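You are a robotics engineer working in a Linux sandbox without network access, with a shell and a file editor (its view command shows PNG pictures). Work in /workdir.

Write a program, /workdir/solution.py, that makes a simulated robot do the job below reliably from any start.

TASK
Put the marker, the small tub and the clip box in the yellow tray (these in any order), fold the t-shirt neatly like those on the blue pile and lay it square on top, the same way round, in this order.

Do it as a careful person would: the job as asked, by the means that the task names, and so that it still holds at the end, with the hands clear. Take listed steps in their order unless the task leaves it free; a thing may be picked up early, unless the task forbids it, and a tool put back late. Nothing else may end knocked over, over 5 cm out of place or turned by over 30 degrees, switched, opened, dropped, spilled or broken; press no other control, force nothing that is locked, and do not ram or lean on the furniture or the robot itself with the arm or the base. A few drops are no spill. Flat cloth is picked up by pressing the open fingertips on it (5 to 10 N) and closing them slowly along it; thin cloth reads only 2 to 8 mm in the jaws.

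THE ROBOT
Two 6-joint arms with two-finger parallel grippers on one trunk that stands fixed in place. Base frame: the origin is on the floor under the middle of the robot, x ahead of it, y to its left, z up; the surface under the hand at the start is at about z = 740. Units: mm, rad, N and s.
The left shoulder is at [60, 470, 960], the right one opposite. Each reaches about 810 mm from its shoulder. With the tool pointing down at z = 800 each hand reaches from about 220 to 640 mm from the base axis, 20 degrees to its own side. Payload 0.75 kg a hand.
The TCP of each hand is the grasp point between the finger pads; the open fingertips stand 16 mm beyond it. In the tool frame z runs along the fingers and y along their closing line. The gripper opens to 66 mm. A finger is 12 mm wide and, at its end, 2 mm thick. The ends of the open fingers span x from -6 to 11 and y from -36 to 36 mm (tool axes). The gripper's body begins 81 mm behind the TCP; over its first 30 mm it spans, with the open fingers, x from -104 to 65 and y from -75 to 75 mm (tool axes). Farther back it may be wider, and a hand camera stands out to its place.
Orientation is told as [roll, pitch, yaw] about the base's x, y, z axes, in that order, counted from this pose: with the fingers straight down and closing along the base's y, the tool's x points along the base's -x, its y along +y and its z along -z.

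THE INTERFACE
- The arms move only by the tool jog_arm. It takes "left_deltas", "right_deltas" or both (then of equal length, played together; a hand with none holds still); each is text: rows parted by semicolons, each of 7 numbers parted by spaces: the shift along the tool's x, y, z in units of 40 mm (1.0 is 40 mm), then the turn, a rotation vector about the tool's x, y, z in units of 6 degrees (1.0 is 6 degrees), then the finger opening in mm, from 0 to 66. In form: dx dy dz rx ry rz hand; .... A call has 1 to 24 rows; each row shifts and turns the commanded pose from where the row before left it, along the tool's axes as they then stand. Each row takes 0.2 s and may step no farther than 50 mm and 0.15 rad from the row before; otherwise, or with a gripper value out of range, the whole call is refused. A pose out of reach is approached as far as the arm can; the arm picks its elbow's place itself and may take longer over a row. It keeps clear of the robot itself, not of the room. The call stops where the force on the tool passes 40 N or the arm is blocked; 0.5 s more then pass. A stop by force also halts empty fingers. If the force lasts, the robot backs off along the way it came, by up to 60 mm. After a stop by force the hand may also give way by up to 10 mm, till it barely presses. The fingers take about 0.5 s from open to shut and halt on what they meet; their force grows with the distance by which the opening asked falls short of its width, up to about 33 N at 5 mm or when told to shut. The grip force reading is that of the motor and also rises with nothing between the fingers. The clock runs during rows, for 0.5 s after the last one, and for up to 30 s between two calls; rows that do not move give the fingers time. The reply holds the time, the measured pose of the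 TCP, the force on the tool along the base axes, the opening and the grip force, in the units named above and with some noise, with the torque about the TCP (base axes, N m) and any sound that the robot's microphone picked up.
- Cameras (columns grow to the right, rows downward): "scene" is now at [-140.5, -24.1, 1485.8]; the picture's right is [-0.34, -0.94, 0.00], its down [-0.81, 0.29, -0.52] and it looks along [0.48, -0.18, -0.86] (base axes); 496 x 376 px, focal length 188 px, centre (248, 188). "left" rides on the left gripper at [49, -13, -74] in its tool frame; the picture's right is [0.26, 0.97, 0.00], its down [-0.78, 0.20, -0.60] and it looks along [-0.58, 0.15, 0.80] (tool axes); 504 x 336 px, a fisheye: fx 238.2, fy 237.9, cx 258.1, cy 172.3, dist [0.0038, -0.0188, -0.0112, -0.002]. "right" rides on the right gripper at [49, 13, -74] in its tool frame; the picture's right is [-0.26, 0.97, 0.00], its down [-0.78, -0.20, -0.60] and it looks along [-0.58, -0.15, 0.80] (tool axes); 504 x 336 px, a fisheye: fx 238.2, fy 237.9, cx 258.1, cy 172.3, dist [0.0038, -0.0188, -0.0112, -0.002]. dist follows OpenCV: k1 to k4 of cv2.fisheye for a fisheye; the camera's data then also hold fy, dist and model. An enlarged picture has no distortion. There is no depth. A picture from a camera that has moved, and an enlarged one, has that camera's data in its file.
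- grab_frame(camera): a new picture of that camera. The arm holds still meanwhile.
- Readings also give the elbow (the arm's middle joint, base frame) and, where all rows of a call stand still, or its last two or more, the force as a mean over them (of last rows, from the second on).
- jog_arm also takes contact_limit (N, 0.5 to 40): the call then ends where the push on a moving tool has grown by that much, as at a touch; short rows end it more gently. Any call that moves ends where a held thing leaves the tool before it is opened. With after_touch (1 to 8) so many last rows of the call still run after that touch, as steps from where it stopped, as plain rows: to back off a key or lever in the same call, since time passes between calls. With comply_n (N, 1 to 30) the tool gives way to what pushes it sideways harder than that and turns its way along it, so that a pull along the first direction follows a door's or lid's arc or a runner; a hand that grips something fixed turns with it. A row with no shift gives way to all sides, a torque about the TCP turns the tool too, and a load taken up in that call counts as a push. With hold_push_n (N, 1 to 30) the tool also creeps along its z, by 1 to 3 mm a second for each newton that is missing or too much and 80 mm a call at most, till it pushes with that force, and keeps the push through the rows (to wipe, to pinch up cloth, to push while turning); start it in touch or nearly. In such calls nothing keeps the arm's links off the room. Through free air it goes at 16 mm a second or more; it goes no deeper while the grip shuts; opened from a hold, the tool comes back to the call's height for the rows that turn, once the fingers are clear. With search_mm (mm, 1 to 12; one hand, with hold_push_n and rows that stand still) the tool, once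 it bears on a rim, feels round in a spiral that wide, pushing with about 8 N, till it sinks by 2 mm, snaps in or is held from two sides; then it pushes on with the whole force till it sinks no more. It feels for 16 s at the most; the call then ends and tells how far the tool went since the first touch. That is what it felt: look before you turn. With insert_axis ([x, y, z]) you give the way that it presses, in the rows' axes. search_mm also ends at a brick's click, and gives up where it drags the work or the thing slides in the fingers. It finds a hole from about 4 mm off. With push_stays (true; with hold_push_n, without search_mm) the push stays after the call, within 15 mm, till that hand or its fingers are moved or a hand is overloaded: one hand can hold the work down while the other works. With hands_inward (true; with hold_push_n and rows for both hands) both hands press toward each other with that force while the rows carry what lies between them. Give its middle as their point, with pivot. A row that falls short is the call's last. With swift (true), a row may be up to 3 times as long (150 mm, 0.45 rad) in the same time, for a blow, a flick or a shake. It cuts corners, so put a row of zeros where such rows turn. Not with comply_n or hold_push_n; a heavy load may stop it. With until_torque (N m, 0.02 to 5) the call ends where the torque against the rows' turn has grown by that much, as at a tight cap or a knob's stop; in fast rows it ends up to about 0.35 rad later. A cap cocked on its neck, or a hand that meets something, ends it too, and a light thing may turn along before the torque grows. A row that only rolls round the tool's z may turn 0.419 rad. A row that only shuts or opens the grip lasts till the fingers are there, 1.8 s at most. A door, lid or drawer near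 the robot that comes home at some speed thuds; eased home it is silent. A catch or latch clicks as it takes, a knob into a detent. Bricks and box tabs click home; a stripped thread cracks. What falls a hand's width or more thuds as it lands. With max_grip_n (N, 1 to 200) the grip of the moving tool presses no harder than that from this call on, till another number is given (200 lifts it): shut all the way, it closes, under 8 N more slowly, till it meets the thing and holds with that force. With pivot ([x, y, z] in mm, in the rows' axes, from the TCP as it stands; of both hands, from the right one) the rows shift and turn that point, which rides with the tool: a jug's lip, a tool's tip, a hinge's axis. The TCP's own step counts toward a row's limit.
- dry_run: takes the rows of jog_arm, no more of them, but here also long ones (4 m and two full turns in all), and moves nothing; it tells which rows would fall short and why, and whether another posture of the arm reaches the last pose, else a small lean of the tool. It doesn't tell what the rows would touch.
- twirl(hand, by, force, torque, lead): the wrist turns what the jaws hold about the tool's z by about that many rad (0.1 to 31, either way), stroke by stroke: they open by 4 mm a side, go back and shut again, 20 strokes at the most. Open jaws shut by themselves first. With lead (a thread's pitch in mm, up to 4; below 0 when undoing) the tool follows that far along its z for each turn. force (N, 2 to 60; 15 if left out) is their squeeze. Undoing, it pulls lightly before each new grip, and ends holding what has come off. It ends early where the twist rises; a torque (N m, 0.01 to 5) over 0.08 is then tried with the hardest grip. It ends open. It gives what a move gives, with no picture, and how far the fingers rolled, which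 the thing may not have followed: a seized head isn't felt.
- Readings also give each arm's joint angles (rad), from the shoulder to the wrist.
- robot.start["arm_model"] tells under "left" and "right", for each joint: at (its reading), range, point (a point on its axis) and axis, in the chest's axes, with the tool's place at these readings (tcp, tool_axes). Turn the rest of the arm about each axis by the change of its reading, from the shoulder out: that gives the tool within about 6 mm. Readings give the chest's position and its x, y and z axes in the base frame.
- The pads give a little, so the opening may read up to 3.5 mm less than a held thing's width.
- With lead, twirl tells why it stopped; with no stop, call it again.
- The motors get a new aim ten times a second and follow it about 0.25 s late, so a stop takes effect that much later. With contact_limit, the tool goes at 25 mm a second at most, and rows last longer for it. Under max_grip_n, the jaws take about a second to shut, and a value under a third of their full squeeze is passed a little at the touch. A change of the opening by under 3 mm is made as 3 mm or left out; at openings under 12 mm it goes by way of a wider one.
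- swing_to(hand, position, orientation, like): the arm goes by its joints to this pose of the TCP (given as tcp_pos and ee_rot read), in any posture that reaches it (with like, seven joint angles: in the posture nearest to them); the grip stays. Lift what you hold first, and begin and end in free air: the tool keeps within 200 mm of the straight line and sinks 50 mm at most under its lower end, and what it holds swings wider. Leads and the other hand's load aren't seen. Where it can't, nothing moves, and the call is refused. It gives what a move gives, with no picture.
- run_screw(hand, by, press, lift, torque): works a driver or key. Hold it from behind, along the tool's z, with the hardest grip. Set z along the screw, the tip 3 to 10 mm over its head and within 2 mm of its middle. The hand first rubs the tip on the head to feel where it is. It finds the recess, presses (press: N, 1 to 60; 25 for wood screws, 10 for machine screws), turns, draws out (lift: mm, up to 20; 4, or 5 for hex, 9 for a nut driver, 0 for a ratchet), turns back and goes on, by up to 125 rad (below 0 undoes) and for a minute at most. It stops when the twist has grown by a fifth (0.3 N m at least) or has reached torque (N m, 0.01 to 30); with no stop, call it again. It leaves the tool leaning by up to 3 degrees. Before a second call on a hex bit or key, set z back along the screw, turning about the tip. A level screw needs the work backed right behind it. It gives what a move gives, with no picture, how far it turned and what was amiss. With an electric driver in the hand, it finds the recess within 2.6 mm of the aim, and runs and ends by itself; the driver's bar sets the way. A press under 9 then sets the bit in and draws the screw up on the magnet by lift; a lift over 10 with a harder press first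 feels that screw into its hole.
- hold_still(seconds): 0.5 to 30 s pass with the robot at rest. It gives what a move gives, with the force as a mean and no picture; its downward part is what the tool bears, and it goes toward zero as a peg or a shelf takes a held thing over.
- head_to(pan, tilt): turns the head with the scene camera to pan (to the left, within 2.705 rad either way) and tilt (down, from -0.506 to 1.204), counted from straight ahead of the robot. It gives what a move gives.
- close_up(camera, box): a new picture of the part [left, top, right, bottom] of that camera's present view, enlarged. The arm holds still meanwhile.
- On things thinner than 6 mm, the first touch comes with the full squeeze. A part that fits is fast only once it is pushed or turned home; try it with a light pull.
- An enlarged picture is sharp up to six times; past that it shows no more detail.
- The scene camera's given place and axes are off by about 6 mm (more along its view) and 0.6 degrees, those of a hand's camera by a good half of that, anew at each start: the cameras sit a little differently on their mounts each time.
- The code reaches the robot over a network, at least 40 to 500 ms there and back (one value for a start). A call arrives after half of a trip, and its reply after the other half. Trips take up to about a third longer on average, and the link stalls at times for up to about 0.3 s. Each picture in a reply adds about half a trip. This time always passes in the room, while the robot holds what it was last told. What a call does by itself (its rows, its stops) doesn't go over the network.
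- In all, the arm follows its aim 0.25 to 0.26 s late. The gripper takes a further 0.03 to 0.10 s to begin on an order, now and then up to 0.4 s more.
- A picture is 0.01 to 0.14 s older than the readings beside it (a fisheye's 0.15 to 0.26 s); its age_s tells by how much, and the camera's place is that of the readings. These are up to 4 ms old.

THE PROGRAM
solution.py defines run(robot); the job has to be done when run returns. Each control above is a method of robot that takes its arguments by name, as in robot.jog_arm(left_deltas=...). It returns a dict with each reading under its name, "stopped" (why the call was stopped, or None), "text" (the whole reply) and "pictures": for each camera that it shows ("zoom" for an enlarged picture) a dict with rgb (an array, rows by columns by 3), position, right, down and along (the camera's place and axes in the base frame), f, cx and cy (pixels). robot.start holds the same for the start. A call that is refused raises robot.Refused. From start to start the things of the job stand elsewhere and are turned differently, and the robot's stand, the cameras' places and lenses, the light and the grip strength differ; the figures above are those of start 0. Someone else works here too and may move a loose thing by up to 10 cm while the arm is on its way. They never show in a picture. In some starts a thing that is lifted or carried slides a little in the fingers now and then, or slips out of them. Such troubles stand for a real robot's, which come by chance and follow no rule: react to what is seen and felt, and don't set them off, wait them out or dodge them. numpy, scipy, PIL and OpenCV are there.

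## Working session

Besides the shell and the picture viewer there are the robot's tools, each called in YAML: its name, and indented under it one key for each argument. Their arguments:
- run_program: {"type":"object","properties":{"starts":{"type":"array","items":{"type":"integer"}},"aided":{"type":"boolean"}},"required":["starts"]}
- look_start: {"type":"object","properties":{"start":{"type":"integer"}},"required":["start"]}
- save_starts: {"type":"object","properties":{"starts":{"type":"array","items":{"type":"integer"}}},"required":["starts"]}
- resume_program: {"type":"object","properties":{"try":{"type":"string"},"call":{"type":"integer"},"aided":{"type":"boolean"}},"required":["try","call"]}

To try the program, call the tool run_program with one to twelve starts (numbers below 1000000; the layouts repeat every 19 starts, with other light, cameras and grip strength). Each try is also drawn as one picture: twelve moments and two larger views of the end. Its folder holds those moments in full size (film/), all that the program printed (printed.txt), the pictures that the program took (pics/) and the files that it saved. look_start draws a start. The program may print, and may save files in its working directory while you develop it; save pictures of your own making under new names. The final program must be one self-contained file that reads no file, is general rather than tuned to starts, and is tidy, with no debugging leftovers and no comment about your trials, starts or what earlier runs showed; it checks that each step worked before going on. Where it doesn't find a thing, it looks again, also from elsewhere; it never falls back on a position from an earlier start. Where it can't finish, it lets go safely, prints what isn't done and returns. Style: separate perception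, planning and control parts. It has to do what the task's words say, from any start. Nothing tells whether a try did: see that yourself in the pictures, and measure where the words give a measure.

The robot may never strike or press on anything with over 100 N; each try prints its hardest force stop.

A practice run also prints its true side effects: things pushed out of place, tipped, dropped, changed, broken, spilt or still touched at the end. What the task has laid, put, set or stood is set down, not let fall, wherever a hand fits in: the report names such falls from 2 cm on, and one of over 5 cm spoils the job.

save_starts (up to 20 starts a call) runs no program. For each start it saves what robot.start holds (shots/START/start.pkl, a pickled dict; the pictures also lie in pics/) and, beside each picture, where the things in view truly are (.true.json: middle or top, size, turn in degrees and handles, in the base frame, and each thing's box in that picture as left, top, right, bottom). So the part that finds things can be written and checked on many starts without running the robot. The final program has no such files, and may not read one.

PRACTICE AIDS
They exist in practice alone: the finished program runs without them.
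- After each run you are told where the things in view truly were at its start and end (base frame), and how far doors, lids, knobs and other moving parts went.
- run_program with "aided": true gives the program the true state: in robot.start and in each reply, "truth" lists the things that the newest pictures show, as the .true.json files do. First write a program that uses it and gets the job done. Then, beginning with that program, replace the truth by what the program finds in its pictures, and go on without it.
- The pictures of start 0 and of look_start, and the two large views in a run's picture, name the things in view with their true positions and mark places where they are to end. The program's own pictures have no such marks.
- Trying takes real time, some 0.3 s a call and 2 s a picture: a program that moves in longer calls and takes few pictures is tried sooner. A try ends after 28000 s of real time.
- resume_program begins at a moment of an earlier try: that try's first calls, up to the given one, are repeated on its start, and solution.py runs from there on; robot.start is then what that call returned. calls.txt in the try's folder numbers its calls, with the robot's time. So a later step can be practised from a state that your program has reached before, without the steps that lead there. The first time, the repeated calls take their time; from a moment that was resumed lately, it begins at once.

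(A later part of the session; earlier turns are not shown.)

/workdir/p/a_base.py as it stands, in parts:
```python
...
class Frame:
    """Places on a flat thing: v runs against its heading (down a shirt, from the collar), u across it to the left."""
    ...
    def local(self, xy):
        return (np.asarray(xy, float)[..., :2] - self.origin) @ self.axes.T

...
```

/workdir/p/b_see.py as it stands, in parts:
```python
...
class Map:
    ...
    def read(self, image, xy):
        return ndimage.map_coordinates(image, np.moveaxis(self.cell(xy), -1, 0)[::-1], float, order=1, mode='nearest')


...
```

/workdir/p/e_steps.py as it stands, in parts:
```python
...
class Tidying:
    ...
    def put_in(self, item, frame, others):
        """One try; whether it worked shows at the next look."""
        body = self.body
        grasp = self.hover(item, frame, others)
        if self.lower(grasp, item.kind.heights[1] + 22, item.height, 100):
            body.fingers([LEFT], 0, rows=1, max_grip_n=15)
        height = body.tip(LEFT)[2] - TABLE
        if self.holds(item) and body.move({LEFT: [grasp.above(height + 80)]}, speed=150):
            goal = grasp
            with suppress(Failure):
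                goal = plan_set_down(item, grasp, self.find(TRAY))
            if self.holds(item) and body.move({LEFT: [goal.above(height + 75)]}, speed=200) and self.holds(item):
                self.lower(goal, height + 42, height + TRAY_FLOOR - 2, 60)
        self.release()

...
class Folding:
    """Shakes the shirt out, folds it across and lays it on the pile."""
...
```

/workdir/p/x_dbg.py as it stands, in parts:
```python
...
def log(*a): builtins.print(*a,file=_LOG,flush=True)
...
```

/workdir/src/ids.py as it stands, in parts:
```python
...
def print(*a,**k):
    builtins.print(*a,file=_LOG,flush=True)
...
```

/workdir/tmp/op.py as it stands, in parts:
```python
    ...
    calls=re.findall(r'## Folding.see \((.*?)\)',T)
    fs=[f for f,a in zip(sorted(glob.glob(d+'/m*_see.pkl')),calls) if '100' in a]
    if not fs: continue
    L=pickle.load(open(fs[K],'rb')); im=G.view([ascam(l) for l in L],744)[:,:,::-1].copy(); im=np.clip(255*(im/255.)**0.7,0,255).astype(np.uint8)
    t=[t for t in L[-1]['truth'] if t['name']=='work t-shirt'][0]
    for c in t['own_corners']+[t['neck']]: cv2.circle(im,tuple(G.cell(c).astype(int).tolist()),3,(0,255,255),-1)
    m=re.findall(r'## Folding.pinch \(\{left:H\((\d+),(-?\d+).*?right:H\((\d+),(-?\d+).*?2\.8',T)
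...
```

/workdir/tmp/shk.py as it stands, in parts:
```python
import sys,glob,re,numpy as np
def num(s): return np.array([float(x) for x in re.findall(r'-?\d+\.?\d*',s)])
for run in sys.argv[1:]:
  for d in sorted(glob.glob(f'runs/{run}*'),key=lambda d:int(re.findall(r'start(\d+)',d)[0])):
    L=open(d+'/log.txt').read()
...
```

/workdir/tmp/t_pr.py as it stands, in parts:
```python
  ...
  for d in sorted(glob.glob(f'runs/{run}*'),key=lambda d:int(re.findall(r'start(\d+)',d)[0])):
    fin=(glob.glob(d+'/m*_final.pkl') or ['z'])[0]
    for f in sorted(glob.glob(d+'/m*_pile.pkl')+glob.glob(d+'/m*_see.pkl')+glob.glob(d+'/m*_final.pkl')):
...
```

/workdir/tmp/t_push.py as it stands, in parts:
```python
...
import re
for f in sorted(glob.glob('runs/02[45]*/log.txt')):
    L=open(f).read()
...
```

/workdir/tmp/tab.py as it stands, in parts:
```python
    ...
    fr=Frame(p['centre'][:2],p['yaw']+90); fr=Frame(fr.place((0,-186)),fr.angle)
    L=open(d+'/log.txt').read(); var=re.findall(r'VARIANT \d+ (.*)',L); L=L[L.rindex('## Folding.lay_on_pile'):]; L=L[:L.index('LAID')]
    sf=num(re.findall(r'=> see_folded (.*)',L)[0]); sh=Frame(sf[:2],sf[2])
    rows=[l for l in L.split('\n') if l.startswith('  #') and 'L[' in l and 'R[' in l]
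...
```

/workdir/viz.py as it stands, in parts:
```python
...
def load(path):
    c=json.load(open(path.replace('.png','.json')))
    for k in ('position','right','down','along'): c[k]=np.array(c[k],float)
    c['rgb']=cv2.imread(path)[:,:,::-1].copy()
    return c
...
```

View /workdir/tmp/b.png

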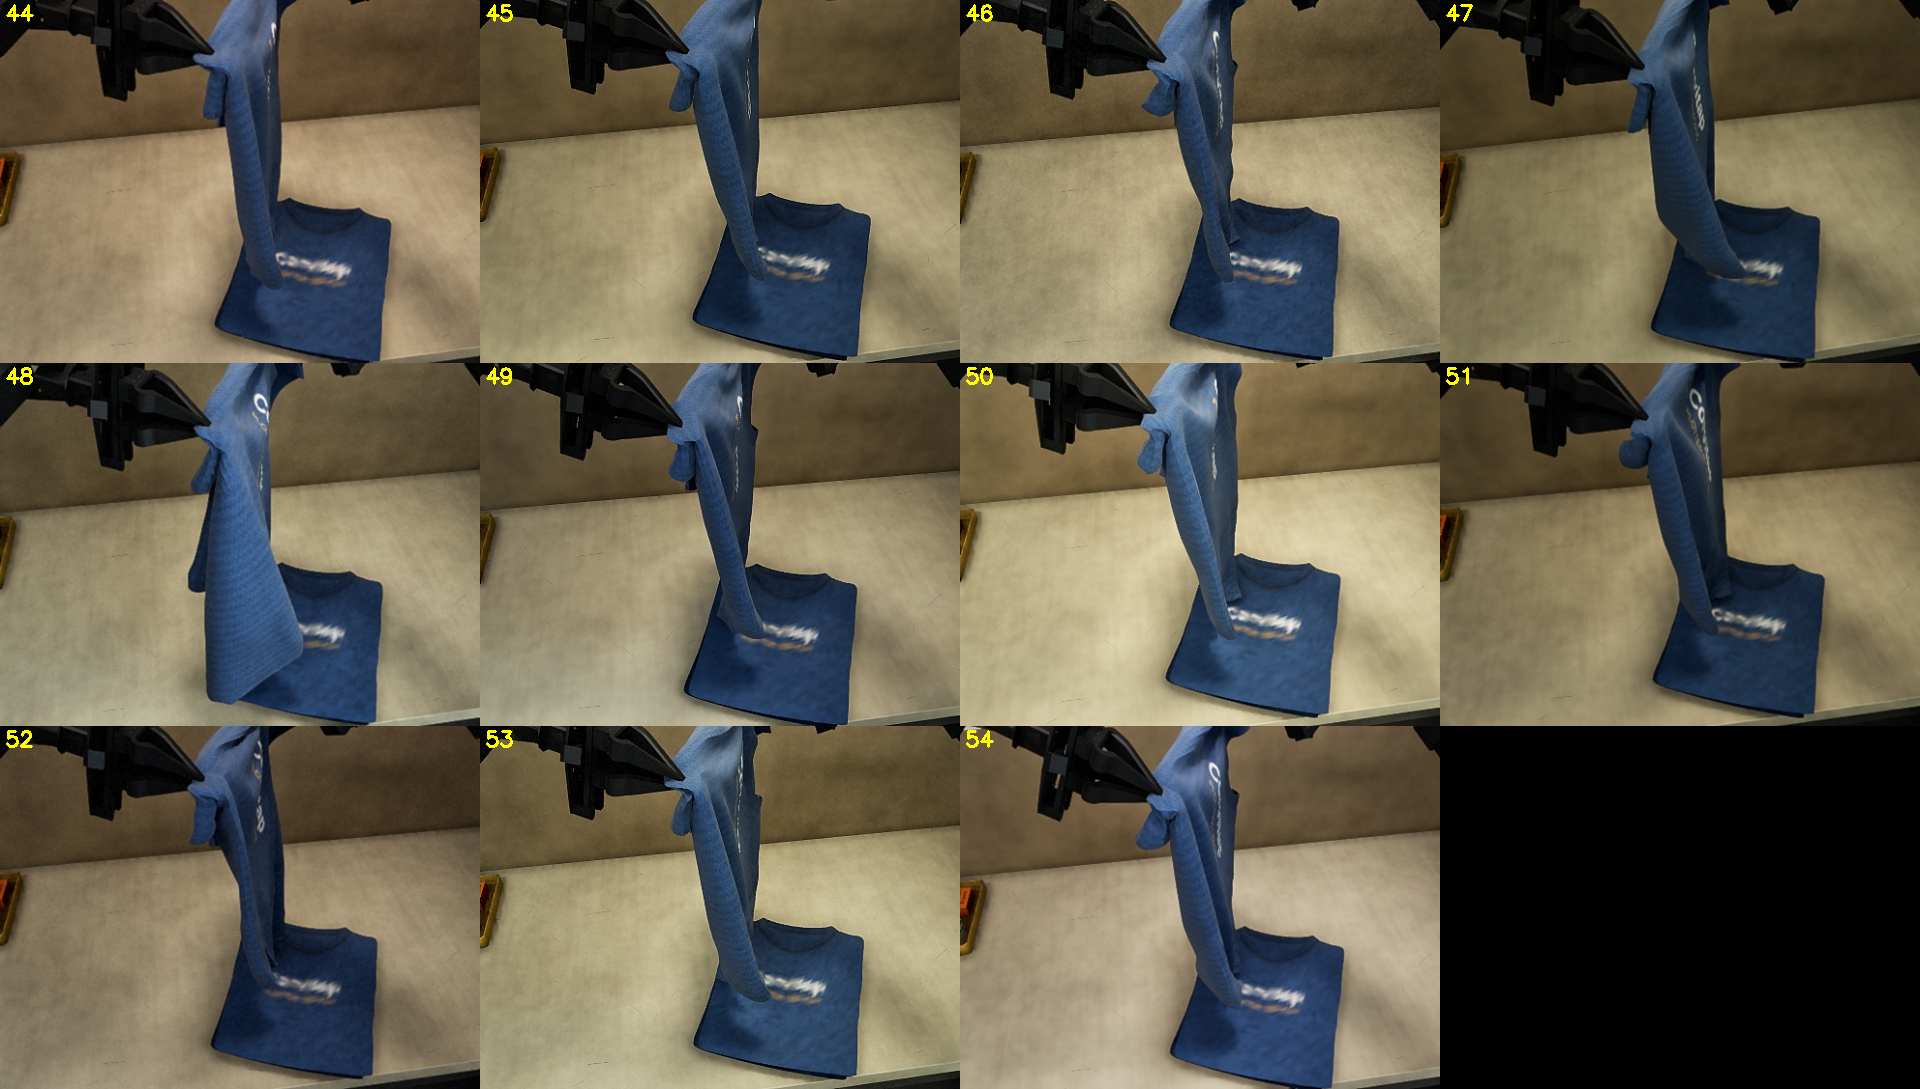

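View /workdir/tmp/a.png

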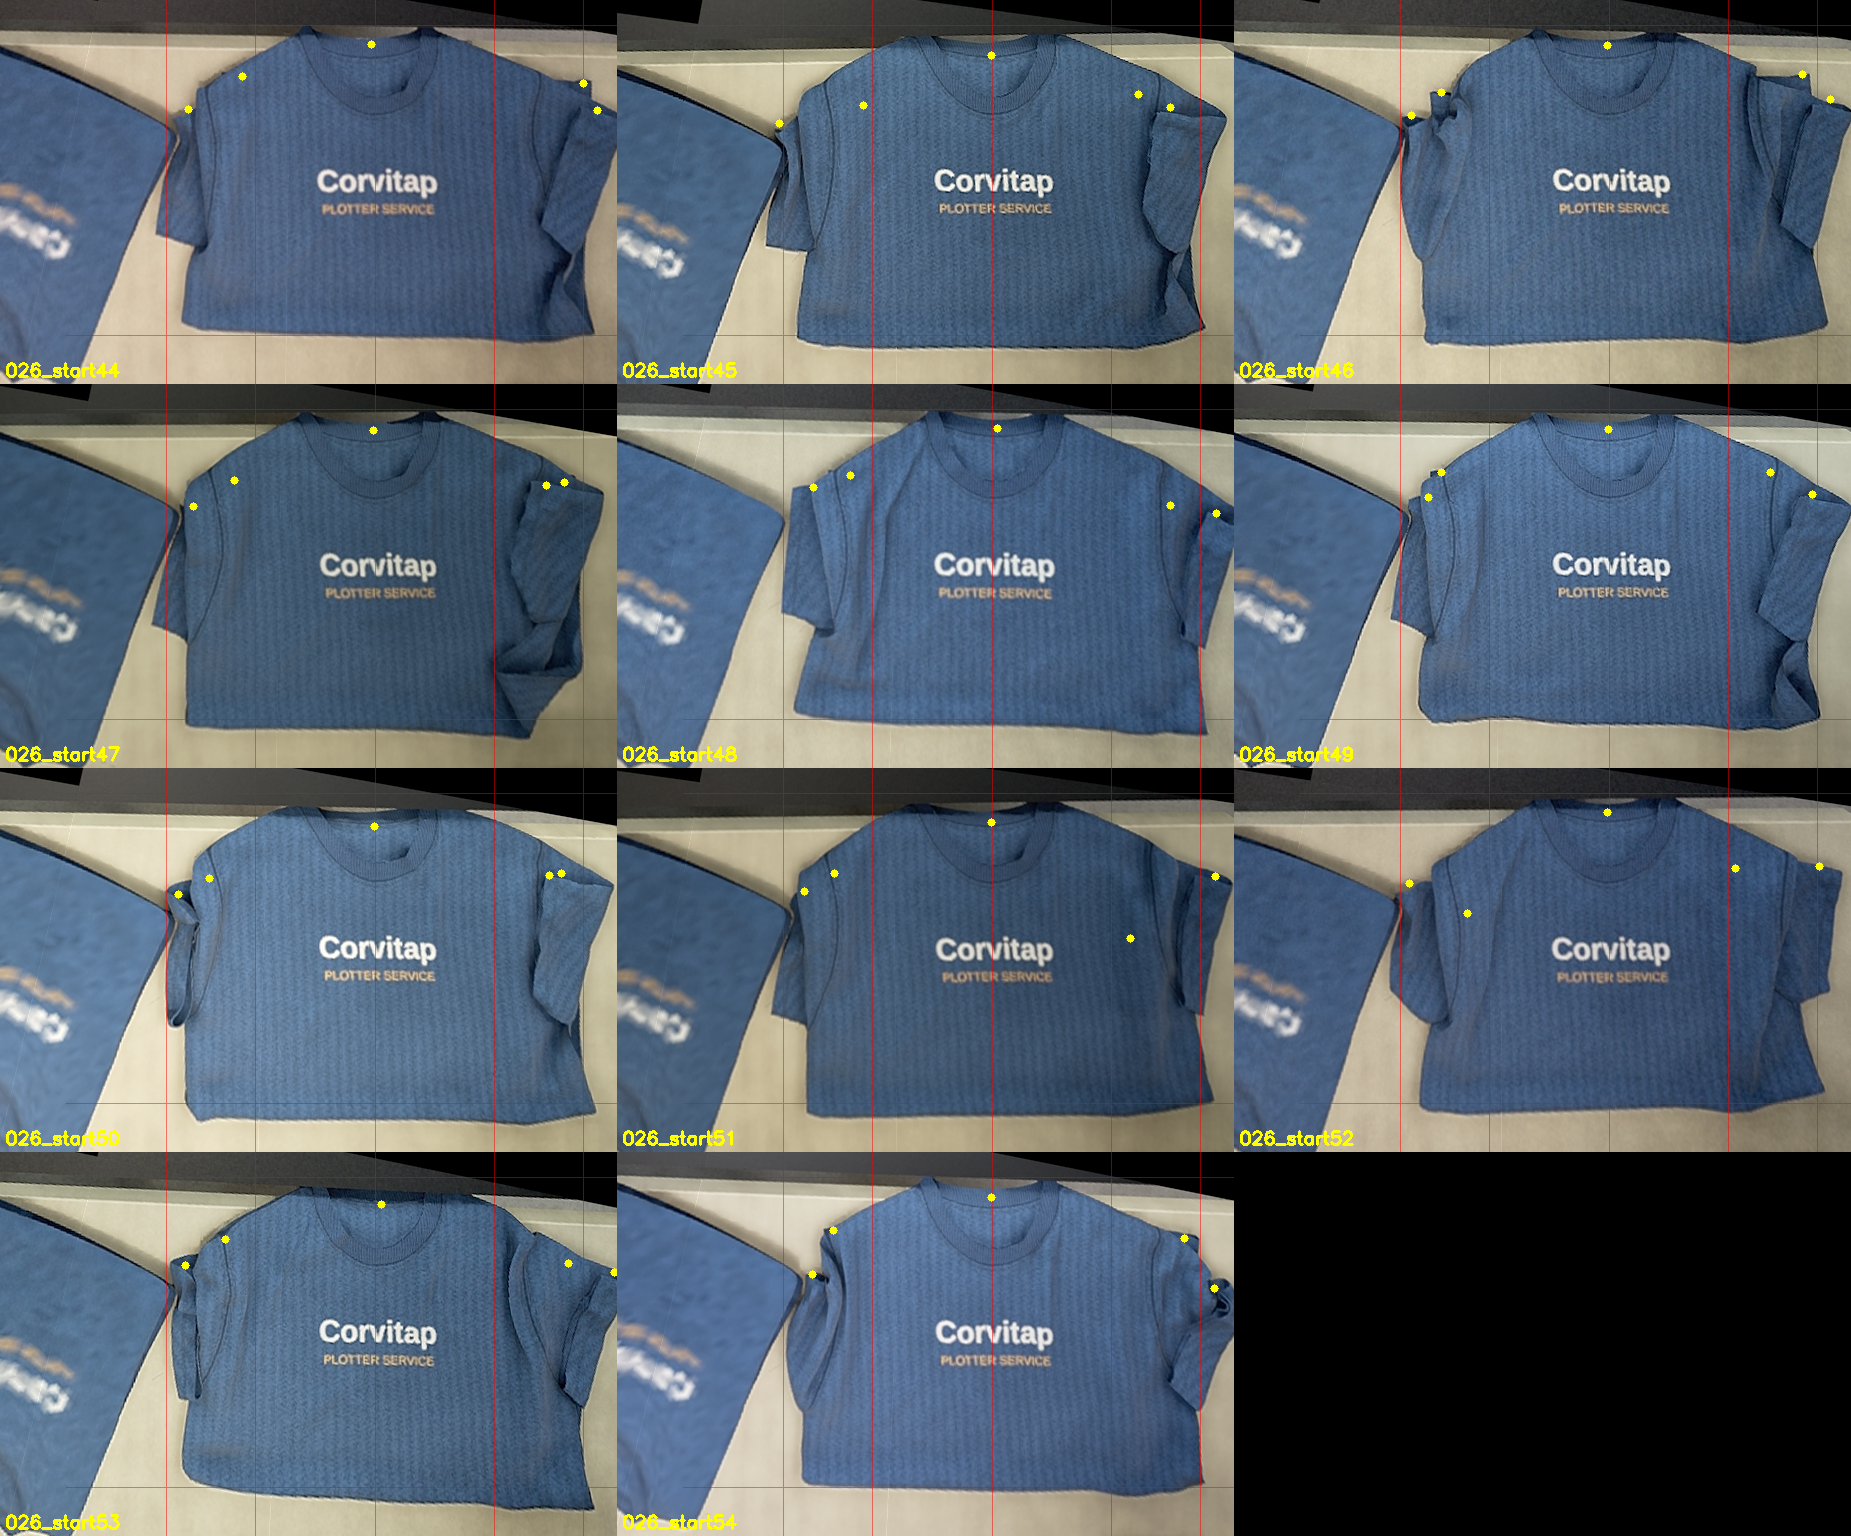

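```bash
cd /workdir; cat > tmp/wid.py <<'EOF'
import sys; sys.path.insert(0,'.')
from meas import *
def num(s): return np.array([float(x) for x in re.findall(r'-?\d+\.?\d*',s)])
for run in sys.argv[1:]:
  for d in sorted(glob.glob(f'runs/{run}*'),key=lambda d:int(re.findall(r'start(\d+)',d)[0])):
    s=re.findall(r'start(\d+)',d)[0]
    f=glob.glob(d+'/m*_final.pkl')
    if not f: continue
    L=open(d+'/log.txt').read(); L=L[L.rindex('## Folding.lay_on_pile'):]; L=L[:L.index('LAID')]
    sf=num(re.findall(r'=> see_folded (.*)',L)[0]); sh=Frame(sf[:2],sf[2])
    see=[x for x in sorted(glob.glob(d+'/m*_see.pkl')) if x<f[-1]][-1]
    T=pickle.load(open(see,'rb'))[-1]['truth']; t=[t for t in T if t['name']=='work t-shirt'][0]
    rows=[l for l in L.split('\n') if l.startswith('  #')]
    k=[i for i,l in enumerate(rows) if 'max_grip' in l][0]
    def hand(l,h):
        m=re.search(' '+h+r'(\[.*?\]) e.*? F(\[.*?\]) w([\d.]+)',l); return (num(m[1]),num(m[2]),float(m[3])) if m else None
    print(run,s,'fold',round(sf[3]),'hemL',sh.local(t['own_corners'][0]).round(),'hemR',sh.local(t['own_corners'][1]).round(),'pinch',sh.local(hand(rows[k],'R')[0]).round(),'z',hand(rows[k],'R')[0][2],'F',hand(rows[k],'R')[1][2],'R',[hand(l,'R')[2] for l in rows[k:] if hand(l,'R') and hand(l,'R')[2]<15],'L',[hand(l,'L')[2] for l in rows[k:] if hand(l,'L') and hand(l,'L')[2]<15])
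EOF
python3 tmp/wid.py 024 025 026; sed -n '/## Folding.lay_on_pile/,/LAID/p' runs/026_start48/log.txt | sed "s/'insert_axis': \[[^]]*\]//" | cut -c1-220;  sed -n '/## Folding.lay_on_pile/,/LAID/p' runs/026_start52/log.txt | sed "s/'insert_axis': \[[^]]*\]//" | cut -c1-220
```

```text
024 19 fold 371 hemL [139.  67.] hemR [-252.   58.] pinch [121.  99.] z 750.0 F 13.0 R [8.4, 8.1, 7.8, 7.8, 7.5] L [6.4, 6.4, 5.8, 5.8, 5.5]
024 21 fold 382 hemL [186.  78.] hemR [-239.   82.] pinch [120. 122.] z 750.0 F 12.0 R [9.6, 9.2, 7.0, 7.0, 6.3] L [6.7, 6.7, 5.2, 5.2, 5.2]
024 22 fold 364 hemL [186. 178.] hemR [-199.   88.] pinch [122.  89.] z 746.0 F 12.0 R [5.4, 3.5, 3.2, 3.2, 3.2] L [6.5, 6.5, 5.4, 5.4, 5.4]
024 23 fold 379 hemL [173.  88.] hemR [-272.   73.] pinch [120. 113.] z 749.0 F 13.0 R [8.4, 8.0, 7.6, 7.6, 7.6] L [5.8, 5.6, 5.6, 5.6, 5.4]
024 24 fold 366 hemL [148.  61.] hemR [-238.   52.] pinch [121.  83.] z 752.0 F 13.0 R [9.0, 8.7, 8.5, 8.5, 8.5] L [6.0, 5.8, 5.7, 5.7, 5.0]
024 26 fold 374 hemL [174.  72.] hemR [-202.   71.] pinch [119. 105.] z 750.0 F 12.0 R [10.8, 10.1, 9.6, 9.6, 9.4] L [6.7, 6.5, 6.2, 6.2, 5.3]
024 27 fold 377 hemL [189.  78.] hemR [-261.   78.] pinch [123. 109.] z 748.0 F 10.0 R [7.1, 6.9, 4.8, 4.8, 4.8] L [6.9, 6.7, 6.2, 6.2, 6.2]
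024 29 fold 373 hemL [159.  72.] hemR [-223.   56.] pinch [123.  99.] z 752.0 F 11.0 R [8.6, 8.3, 7.7, 7.7, 7.7] L [6.6, 6.2, 5.3, 5.3, 5.1]
025 31 fold 363 hemL [223.  37.] hemR [-224.   36.] pinch [121.  84.] z 745.0 F 13.0 R [3.2, 6.7, 6.7, 6.4, 6.4, 6.4] L [5.2, 4.9, 4.3, 4.3, 4.1]
025 32 fold 384 hemL [224.  78.] hemR [-131.  128.] pinch [127. 125.] z 748.0 F 12.0 R [6.5, 6.5, 5.0, 5.0, 4.8] L [4.8, 4.8, 4.2, 4.2, 4.0]
025 33 fold 348 hemL [145.   2.] hemR [-181.   61.] pinch [118.  85.] z 743.0 F 12.0 R [6.4, 6.2, 4.4, 4.4, 4.0] L [6.4, 6.2, 5.0, 5.0, 4.8]
025 34 fold 362 hemL [205.  19.] hemR [-172.   29.] pinch [122.  80.] z 748.0 F 13.0 R [7.9, 7.6, 6.9, 6.9, 6.6] L [6.9, 6.6, 5.9, 5.9, 5.3]
025 36 fold 372 hemL [228.  78.] hemR [-177.  147.] pinch [124. 100.] z 752.0 F 11.0 R [7.3, 7.0, 6.3, 6.3, 4.9] L [7.3, 7.0, 6.3, 6.3, 4.9]
025 37 fold 392 hemL [195.  95.] hemR [-173.  186.] pinch [122. 144.] z 752.0 F 13.0 R [5.0, 4.8, 4.5, 4.5, 4.4] L [6.5, 6.2, 4.7, 4.7, 4.7]
025 38 fold 381 hemL [241.  87.] hemR [-137.  179.] pinch [119. 122.] z 750.0 F 11.0 R [6.6, 6.3, 5.8, 5.8, 5.4] L [7.5, 7.1, 4.9, 4.9, 4.8]
025 40 fold 388 hemL [232.  92.] hemR [-151.   58.] pinch [128. 135.] z 749.0 F 13.0 R [6.5, 6.2, 5.3, 5.3, 5.0] L [6.5, 5.3, 4.3, 4.3, 4.3]
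025 41 fold 382 hemL [213.  91.] hemR [-200.   56.] pinch [122. 126.] z 750.0 F 13.0 R [7.6, 7.4, 6.8, 6.8, 6.7] L [7.0, 7.0, 5.2, 5.2, 4.1]
025 42 fold 385 hemL [228.  91.] hemR [-140.   49.] pinch [122. 131.] z 750.0 F 12.0 R [3.9, 6.2, 6.0, 5.3, 5.3, 5.3] L [6.6, 6.4, 6.0, 6.0, 5.2]
026 44 fold 372 hemL [158.  62.] hemR [-251.   69.] pinch [126. 107.] z 750.0 F 12.0 R [6.8, 6.8, 5.9, 5.9, 5.3] L [5.9, 5.5, 4.0, 4.0, 3.8]
026 45 fold 387 hemL [155.  97.] hemR [-175.   83.] pinch [127. 133.] z 748.0 F 13.0 R [7.7, 7.4, 6.7, 6.7, 5.1] L [6.2, 6.1, 5.0, 5.0, 4.6]
026 46 fold 378 hemL [201.  81.] hemR [-232.   59.] pinch [122. 116.] z 746.0 F 13.0 R [6.5, 6.1, 5.2, 5.2, 5.0] L [4.1, 4.1, 3.4, 3.4, 3.4]
026 47 fold 383 hemL [168.  86.] hemR [-228.   88.] pinch [126. 131.] z 745.0 F 8.0 R [5.0, 4.3, 4.0, 4.0, 4.0] L [7.6, 7.6, 6.1, 6.1, 4.7]
026 48 fold 379 hemL [170.  80.] hemR [-214.  116.] pinch [123. 117.] z 751.0 F 13.0 R [6.2, 5.1, 4.4, 4.4, 4.4] L [8.8, 8.1, 6.2, 6.2, 4.4]
026 49 fold 376 hemL [201.  75.] hemR [-193.   76.] pinch [125. 115.] z 743.0 F 12.0 R [8.2, 7.4, 7.0, 7.0, 7.0] L [6.1, 5.9, 5.3, 5.3, 5.1]
026 50 fold 391 hemL [199. 102.] hemR [-209.   98.] pinch [121. 141.] z 747.0 F 12.0 R [6.2, 5.3, 4.6, 4.6, 4.6] L [7.8, 7.6, 6.2, 6.2, 5.1]
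026 51 fold 386 hemL [189.  97.] hemR [-167.  175.] pinch [124. 130.] z 747.0 F 10.0 R [6.8, 6.4, 6.0, 6.0, 5.6] L [4.0, 3.6, 3.6, 3.6, 3.6]
026 52 fold 378 hemL [170. 145.] hemR [-152.   91.] pinch [123. 116.] z 744.0 F 13.0 R [4.9, 8.3, 8.1, 7.3, 7.3, 7.0] L [6.8, 6.5, 4.9, 4.9, 4.7]
026 53 fold 386 hemL [179.  75.] hemR [-232.  104.] pinch [126. 132.] z 751.0 F 11.0 R [6.6, 6.6, 5.8, 5.8, 5.4] L [5.9, 5.8, 5.5, 5.5, 5.1]
026 54 fold 374 hemL [190.  63.] hemR [-231.   74.] pinch [123. 106.] z 748.0 F 12.0 R [5.6, 4.7, 4.3, 4.3, 4.0] L [5.0, 5.0, 4.3, 4.3, 4.0]
## Folding.lay_on_pile () call 171 t 230.7 real 923
## Folding.see_folded () call 171 t 230.7 real 923
## Folding.see (8, 180) call 171 t 230.7 real 923
=> see (<<run_path>.Cloth object at 0x7f24c1f1e3f0>, F(212,228;181.5))
=> see_folded (F(212,228;181.5), 379.1)
## Folding.pinch ({left:H(562,94;-178;[20.  1.]), right:H(326,100;10;[21.  4.])}, {left:2.6, right:5.0}, {right:[18.   0.5]}) call 173 t 230.7 real 925
  #174 t=234.9 r=928 n=8 {'swift': True} L[559.  97. 847.] e[-3.  3. -3.] a[1. 1. 0.] F[-6.  6.  0.] w56.1 R[324.  95. 849.] e[-3. -5. -1.] a[-1.  1. -0.] F[-3. -8.  0.] w56.1 
  #175 t=236.1 r=931 n=2 {} L[560.  95. 771.] e[-3.  1.  3.] a[0. 1. 0.] F[ 1. -1.  1.] w56.1 R[325.  97. 772.] e[-1. -3.  4.] a[-1.  0. -0.] F[0. 1. 1.] w56.1 
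  #176 t=237.1 r=942 n=1 {} L[563.  93. 767.] e[ 1. -1. -1.] a[ 0. -0. -0.] F[ 2. -0.  2.] w56.1 R[325.  97. 763.] e[-1. -3. -5.] a[-1.  0.  0.] F[-3. -9.  1.] w56.1 
  #177 t=238.0 r=951 n=1 {} R[327.  99. 764.] e[ 0. -1. -4.] a[-0. -0.  0.] F[-3. -7.  2.] w56.1 
  #178 t=239.3 r=966 n=2 {} L[563.  94. 745.] e[ 1. -0.  3.] a[ 0. -0. -0.] F[-2.  1.  5.] w56.1 R[329. 104. 754.] e[ 3.  4. 12.] a[ 1. -1.  0.] F[-2. -5. 10.] w56.3 
  #179 t=240.7 r=981 n=3 {'hold_push_n': 10, } L[566.  93. 744.] e[ 3. -2.  2.] a[-0. -1. -0.] F[-7.  6. 11.] w56.3 R[329. 104. 754.] e[ 3.  4. 12.] a[ 1. -1.  0.] F[-3. -6. 10.] w56.3 
  #180 t=246.6 r=1083 n=2 {'max_grip_n': 200, 'hold_push_n': 10, } L[570.  92. 744.] e[ 4. -1. -0.] a[-0. -1. -1.] F[-5.  3. 14.] w8.8 R[332. 108. 751.] e[ 3.  3. -3.] a[ 2. -1.  0.] F[ 1.  4. 13.] w6.2 
  #181 t=248.3 r=1112 n=4 {} L[560. 100. 759.] e[-10.   8. -40.] a[ 2.  2. -0.] F[ 1. -1. -3.] w8.1 R[328.  97. 774.] e[ -3. -10. -32.] a[-2.  0. -0.] F[ 4. 11. -4.] w5.1 
=> pinch {left:H(562,94;-178;[20.  1.]), right:H(326,100;10;[21.  4.])}
  #185 t=260.6 r=1284 n=42 {} L[ 352.  -39. 1245.] e[ 4.  2. -4.] a[ 1. -1. -0.] F[-3.  2. -1.] w6.2 R[ 571. -130. 1246.] e[ 0.  3. -3.] a[ 0.  0. -0.] F[-8. -2. -5.] w4.4 
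  #187 t=262.3 r=1304 n=3 {} L[ 353.  -40. 1243.] e[ 5.  0. -6.] a[ 1. -1. -0.] F[-3.  4. -3.] w6.2 R[ 572. -131. 1247.] e[ 1.  2. -2.] a[ 1.  0. -0.] F[-8. -2. -6.] w4.4 
  #189 t=270.7 r=1428 n=34 {} L[344. -27. 795.] e[ -7.   4. -16.] a[ 1.  1. -0.] F[ 6. -8.  0.] w4.4 R[ 569. -125.  796.] e[-6. -3. -4.] a[ 0.  1. -0.] F[-9. -4.  3.] w4.4 
  #190 t=277.1 r=1514 n=2 {} L[346. -26. 795.] e[ -6.   5. -16.] a[ 1.  1. -0.] F[ 3. -2. -0.] w22.4 R[ 569. -125.  796.] e[-6. -3. -4.] a[ 0.  1. -0.] F[ 3.  1. -0.] w22.4 
  #191 t=278.9 r=1538 n=5 {} L[375.  13. 917.] e[ -5.   2. -27.] a[ 2.  1. -0.] F[ 1. -2. -2.] w22.4 R[ 581. -125.  913.] e[ -2.  -3. -29.] a[-1.  2. -0.] F[-0.  0. -3.] w22.4 
  #192 t=281.2 r=1541 n=8 {'swift': True} L[340. 476. 973.] e[ 0. -4. -7.] a[-0.  2. -0.] F[5. 1. 1.] w22.4 R[ 343. -478.  976.] e[ 3.  2. -4.] a[0. 1. 1.] F[ 3. -1.  1.] w22.4 
LAID F(629,-270;-20.0) print in pile frame [-6.1 -9.1] -0.4
## Folding.lay_on_pile () call 171 t 208.7 real 896
## Folding.see_folded () call 171 t 208.7 real 896
## Folding.see (8, 180) call 171 t 208.7 real 896
=> see (<<run_path>.Cloth object at 0x7f55d961e3f0>, F(210,238;179.9))
=> see_folded (F(210,238;179.9), 378.5)
## Folding.pinch ({left:H(557,95;-180;[17. -0.]), right:H(320,107;13;[21.  5.])}, {left:2.6, right:5.0}, {right:[18. -0.]}) call 173 t 208.7 real 898
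  #174 t=212.3 r=901 n=8 {'swift': True} L[553.  94. 848.] e[-4. -0. -2.] a[1. 1. 0.] F[-8.  6. -1.] w55.9 R[321.  99. 845.] e[ 1. -8. -5.] a[-1.  1. -0.] F[ -3. -10.  -1.] w55.9 
  #175 t=213.5 r=904 n=2 {} L[553.  94. 772.] e[-4. -0.  4.] a[1. 1. 0.] F[ 2. -2.  1.] w55.9 R[322. 102. 764.] e[ 2. -5. -4.] a[-1.  1. -0.] F[-1. -2.  2.] w55.9 
  #176 t=214.3 r=912 n=1 {} L[557.  94. 766.] e[ 0. -1. -2.] a[-0. -0. -0.] F[ 1. -0.  1.] w55.9 R[320. 106. 766.] e[-0. -1. -2.] a[-1.  0.  0.] F[ -3. -11.   1.] w55.9 
  #177 t=215.4 r=925 n=2 {} L[558.  95. 744.] e[ 1. -0.  2.] a[-0. -0. -0.] F[-3.  2.  5.] w55.9 R[320. 107. 746.] e[-0. -0.  4.] a[-0. -0.  0.] F[-2. -4.  4.] w55.9 
  #178 t=216.6 r=941 n=3 {'hold_push_n': 10, } L[560.  93. 743.] e[ 4. -2.  1.] a[-0. -1. -1.] F[-7.  6. 11.] w55.9 R[321. 110. 745.] e[1. 3. 3.] a[ 0. -1.  0.] F[-2. -6. 10.] w56.2 
  #179 t=219.1 r=982 n=2 {'max_grip_n': 200, 'hold_push_n': 10, } L[564.  90. 743.] e[ 4. -3. -0.] a[-1. -1. -1.] F[-8.  4. 12.] w6.8 R[326. 115. 744.] e[ 5.  5. -1.] a[ 1. -1.  1.] F[ -4. -11.  13.] w4.9 
  #180 t=220.5 r=1003 n=2 {} R[325. 116. 744.] e[-1.  1.  0.] a[ 1. -1.  1.] F[-1. -1. 12.] w61.1 
  #181 t=221.6 r=1018 n=2 {} R[323. 106. 744.] e[ -3.  -9. -27.] a[-2.  0.  0.] F[ 3. 11.  1.] w61.6 
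  #183 t=223.3 r=1042 n=1 {} R[332.  99. 747.] e[ -7.  -8. -21.] a[-2.  0.  0.] F[ 1.  5. -1.] w61.9 
  #184 t=224.1 r=1053 n=1 {} R[339. 107. 768.] e[1. 0. 0.] a[-0. -0.  0.] F[-2. -6. -1.] w61.9 
  #185 t=225.3 r=1068 n=2 {} R[342. 113. 760.] e[ 4.  6. 18.] a[ 1. -0.  0.] F[2. 4. 0.] w61.9 
  #186 t=226.6 r=1085 n=3 {'hold_push_n': 12, } R[343. 114. 748.] e[5. 7. 6.] a[ 2. -1.  0.] F[-1. -0.  2.] w61.9 
  #187 t=227.8 r=1103 n=3 {'hold_push_n': 12, } R[345. 116. 746.] e[ 2.  2. -3.] a[ 2. -1.  0.] F[ -4. -10.  11.] w61.9 
  #188 t=233.7 r=1193 n=2 {'max_grip_n': 200, 'hold_push_n': 12, } R[349. 120. 744.] e[ 4.  4. -2.] a[ 3. -1.  0.] F[ -4. -10.  14.] w8.3 
  #189 t=235.1 r=1219 n=4 {} L[554. 100. 760.] e[-10.   9. -38.] a[ 2.  2. -0.] F[ 2. -2. -2.] w6.5 R[345. 107. 760.] e[ -5. -13. -39.] a[-1.  0. -1.] F[ 4. 12. -2.] w8.1 
=> pinch {left:H(557,95;-180;[17. -0.]), right:H(338,107;13;[21.  5.])}
  #193 t=247.1 r=1393 n=43 {} L[ 351.  -40. 1245.] e[ 6.  2. -4.] a[ 1. -1.  0.] F[ 3. -1.  3.] w4.9 R[ 552. -122. 1245.] e[-0.  3. -4.] a[ 1.  1. -0.] F[-7. -1. -4.] w7.3 
  #195 t=248.6 r=1407 n=3 {} L[ 352.  -40. 1242.] e[ 6.  1. -7.] a[ 1. -0.  0.] F[ 2. -1.  2.] w4.9 R[ 553. -123. 1245.] e[ 0.  2. -4.] a[ 2.  1. -0.] F[-6. -2. -4.] w7.3 
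  #197 t=256.8 r=1535 n=34 {} L[344. -26. 794.] e[ -4.   5. -17.] a[ 1.  1. -0.] F[ 8. -8. -2.] w4.7 R[ 552. -115.  801.] e[-4. -0.  1.] a[ 2. -0.  0.] F[0. 2. 1.] w7.0 
  #198 t=262.6 r=1619 n=2 {} L[343. -24. 793.] e[ -6.   6. -18.] a[ 1.  1. -0.] F[ 4. -3. -2.] w21.6 R[ 553. -115.  799.] e[-2. -1. -1.] a[ 2. -0. -0.] F[-1.  0.  2.] w22.1 
  #199 t=264.2 r=1641 n=5 {} L[370.  12. 919.] e[ -6.   1. -25.] a[ 1.  2. -0.] F[-0. -0. -3.] w21.6 R[ 560. -110.  912.] e[ -2.  -3. -32.] a[ 0.  2. -0.] F[ 0. -0. -1.] w22.1 
  #200 t=266.5 r=1647 n=8 {'swift': True} L[340. 474. 970.] e[  0.  -6. -10.] a[-0.  2. -0.] F[5. 0. 2.] w21.6 R[ 347. -473.  970.] e[  7.   7. -10.] a[0. 1. 1.] F[ 5. -0.  0.] w22.1 
LAID F(651,-239;-14.9) print in pile frame [ 27.9 -21.7] 4.0
```

```bash
cd /workdir; cat tmp/op.py; python3 tmp/op.py 026 | cut -c1-250
```

```text
import sys; sys.path.insert(0,'.')
from meas import *
def ascam(l):
    c=object.__new__(Camera); c.__dict__.update(l['cam']); return c
ims=[];lab=[]; G=Map((170,860),(-400,560),1.9); K=int(sys.argv[2]) if len(sys.argv)>2 else 0
for run in sys.argv[1].split(','):
  for d in sorted(glob.glob(f'runs/{run}*'),key=lambda d:int(re.findall(r'start(\d+)',d)[0])):
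    T=open(d+'/log.txt').read()
    calls=re.findall(r'## Folding.see \((.*?)\)',T)
    fs=[f for f,a in zip(sorted(glob.glob(d+'/m*_see.pkl')),calls) if '100' in a]
    if not fs: continue
    L=pickle.load(open(fs[K],'rb')); im=G.view([ascam(l) for l in L],744)[:,:,::-1].copy(); im=np.clip(255*(im/255.)**0.7,0,255).astype(np.uint8)
    t=[t for t in L[-1]['truth'] if t['name']=='work t-shirt'][0]
    for c in t['own_corners']+[t['neck']]: cv2.circle(im,tuple(G.cell(c).astype(int).tolist()),3,(0,255,255),-1)
    m=re.findall(r'## Folding.pinch \(\{left:H\((\d+),(-?\d+).*?right:H\((\d+),(-?\d+).*?2\.8',T)
    if m:
        for xy in np.array(m[0],float).reshape(2,2): cv2.circle(im,tuple(G.cell(xy).astype(int).tolist()),4,(0,0,255),-1)
    ims.append(im); lab.append(d[5:]); print(d,np.array(t['own_corners'])[:,:2].astype(int).tolist(),t['neck'])
cv2.imwrite('tmp/a.png',sheet(ims,4,lab))
runs/026_start43 [[332, -233], [672, -210], [718, 333], [232, 185]] [517.0, 366.0, 742.0]
runs/026_start44 [[260, -279], [707, -207], [742, 321], [225, 230]] [408.0, 408.0, 742.0]
runs/026_start45 [[256, -266], [682, -203], [741, 334], [229, 232]] [410.0, 405.0, 742.0]
runs/026_start46 [[266, -275], [677, -201], [758, 320], [227, 204]] [402.0, 386.0, 742.0]
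runs/026_start47 [[267, -264], [711, -219], [748, 322], [225, 235]] [435.0, 400.0, 742.0]
runs/026_start48 [[268, -282], [684, -190], [736, 325], [227, 222]] [403.0, 406.0, 742.0]
runs/026_start49 [[251, -268], [685, -207], [751, 306], [230, 234]] [419.0, 403.0, 742.0]
runs/026_start50 [[246, -260], [684, -202], [747, 338], [228, 232]] [410.0, 402.0, 742.0]
runs/026_start51 [[263, -272], [706, -214], [748, 328], [227, 215]] [405.0, 394.0, 742.0]
runs/026_start52 [[282, -272], [673, -206], [746, 305], [223, 207]] [413.0, 386.0, 742.0]
runs/026_start53 [[251, -269], [719, -208], [758, 336], [227, 238]] [398.0, 414.0, 742.0]
runs/026_start54 [[250, -222], [711, -212], [734, 300], [231, 290]] [474.0, 431.0, 742.0]
```

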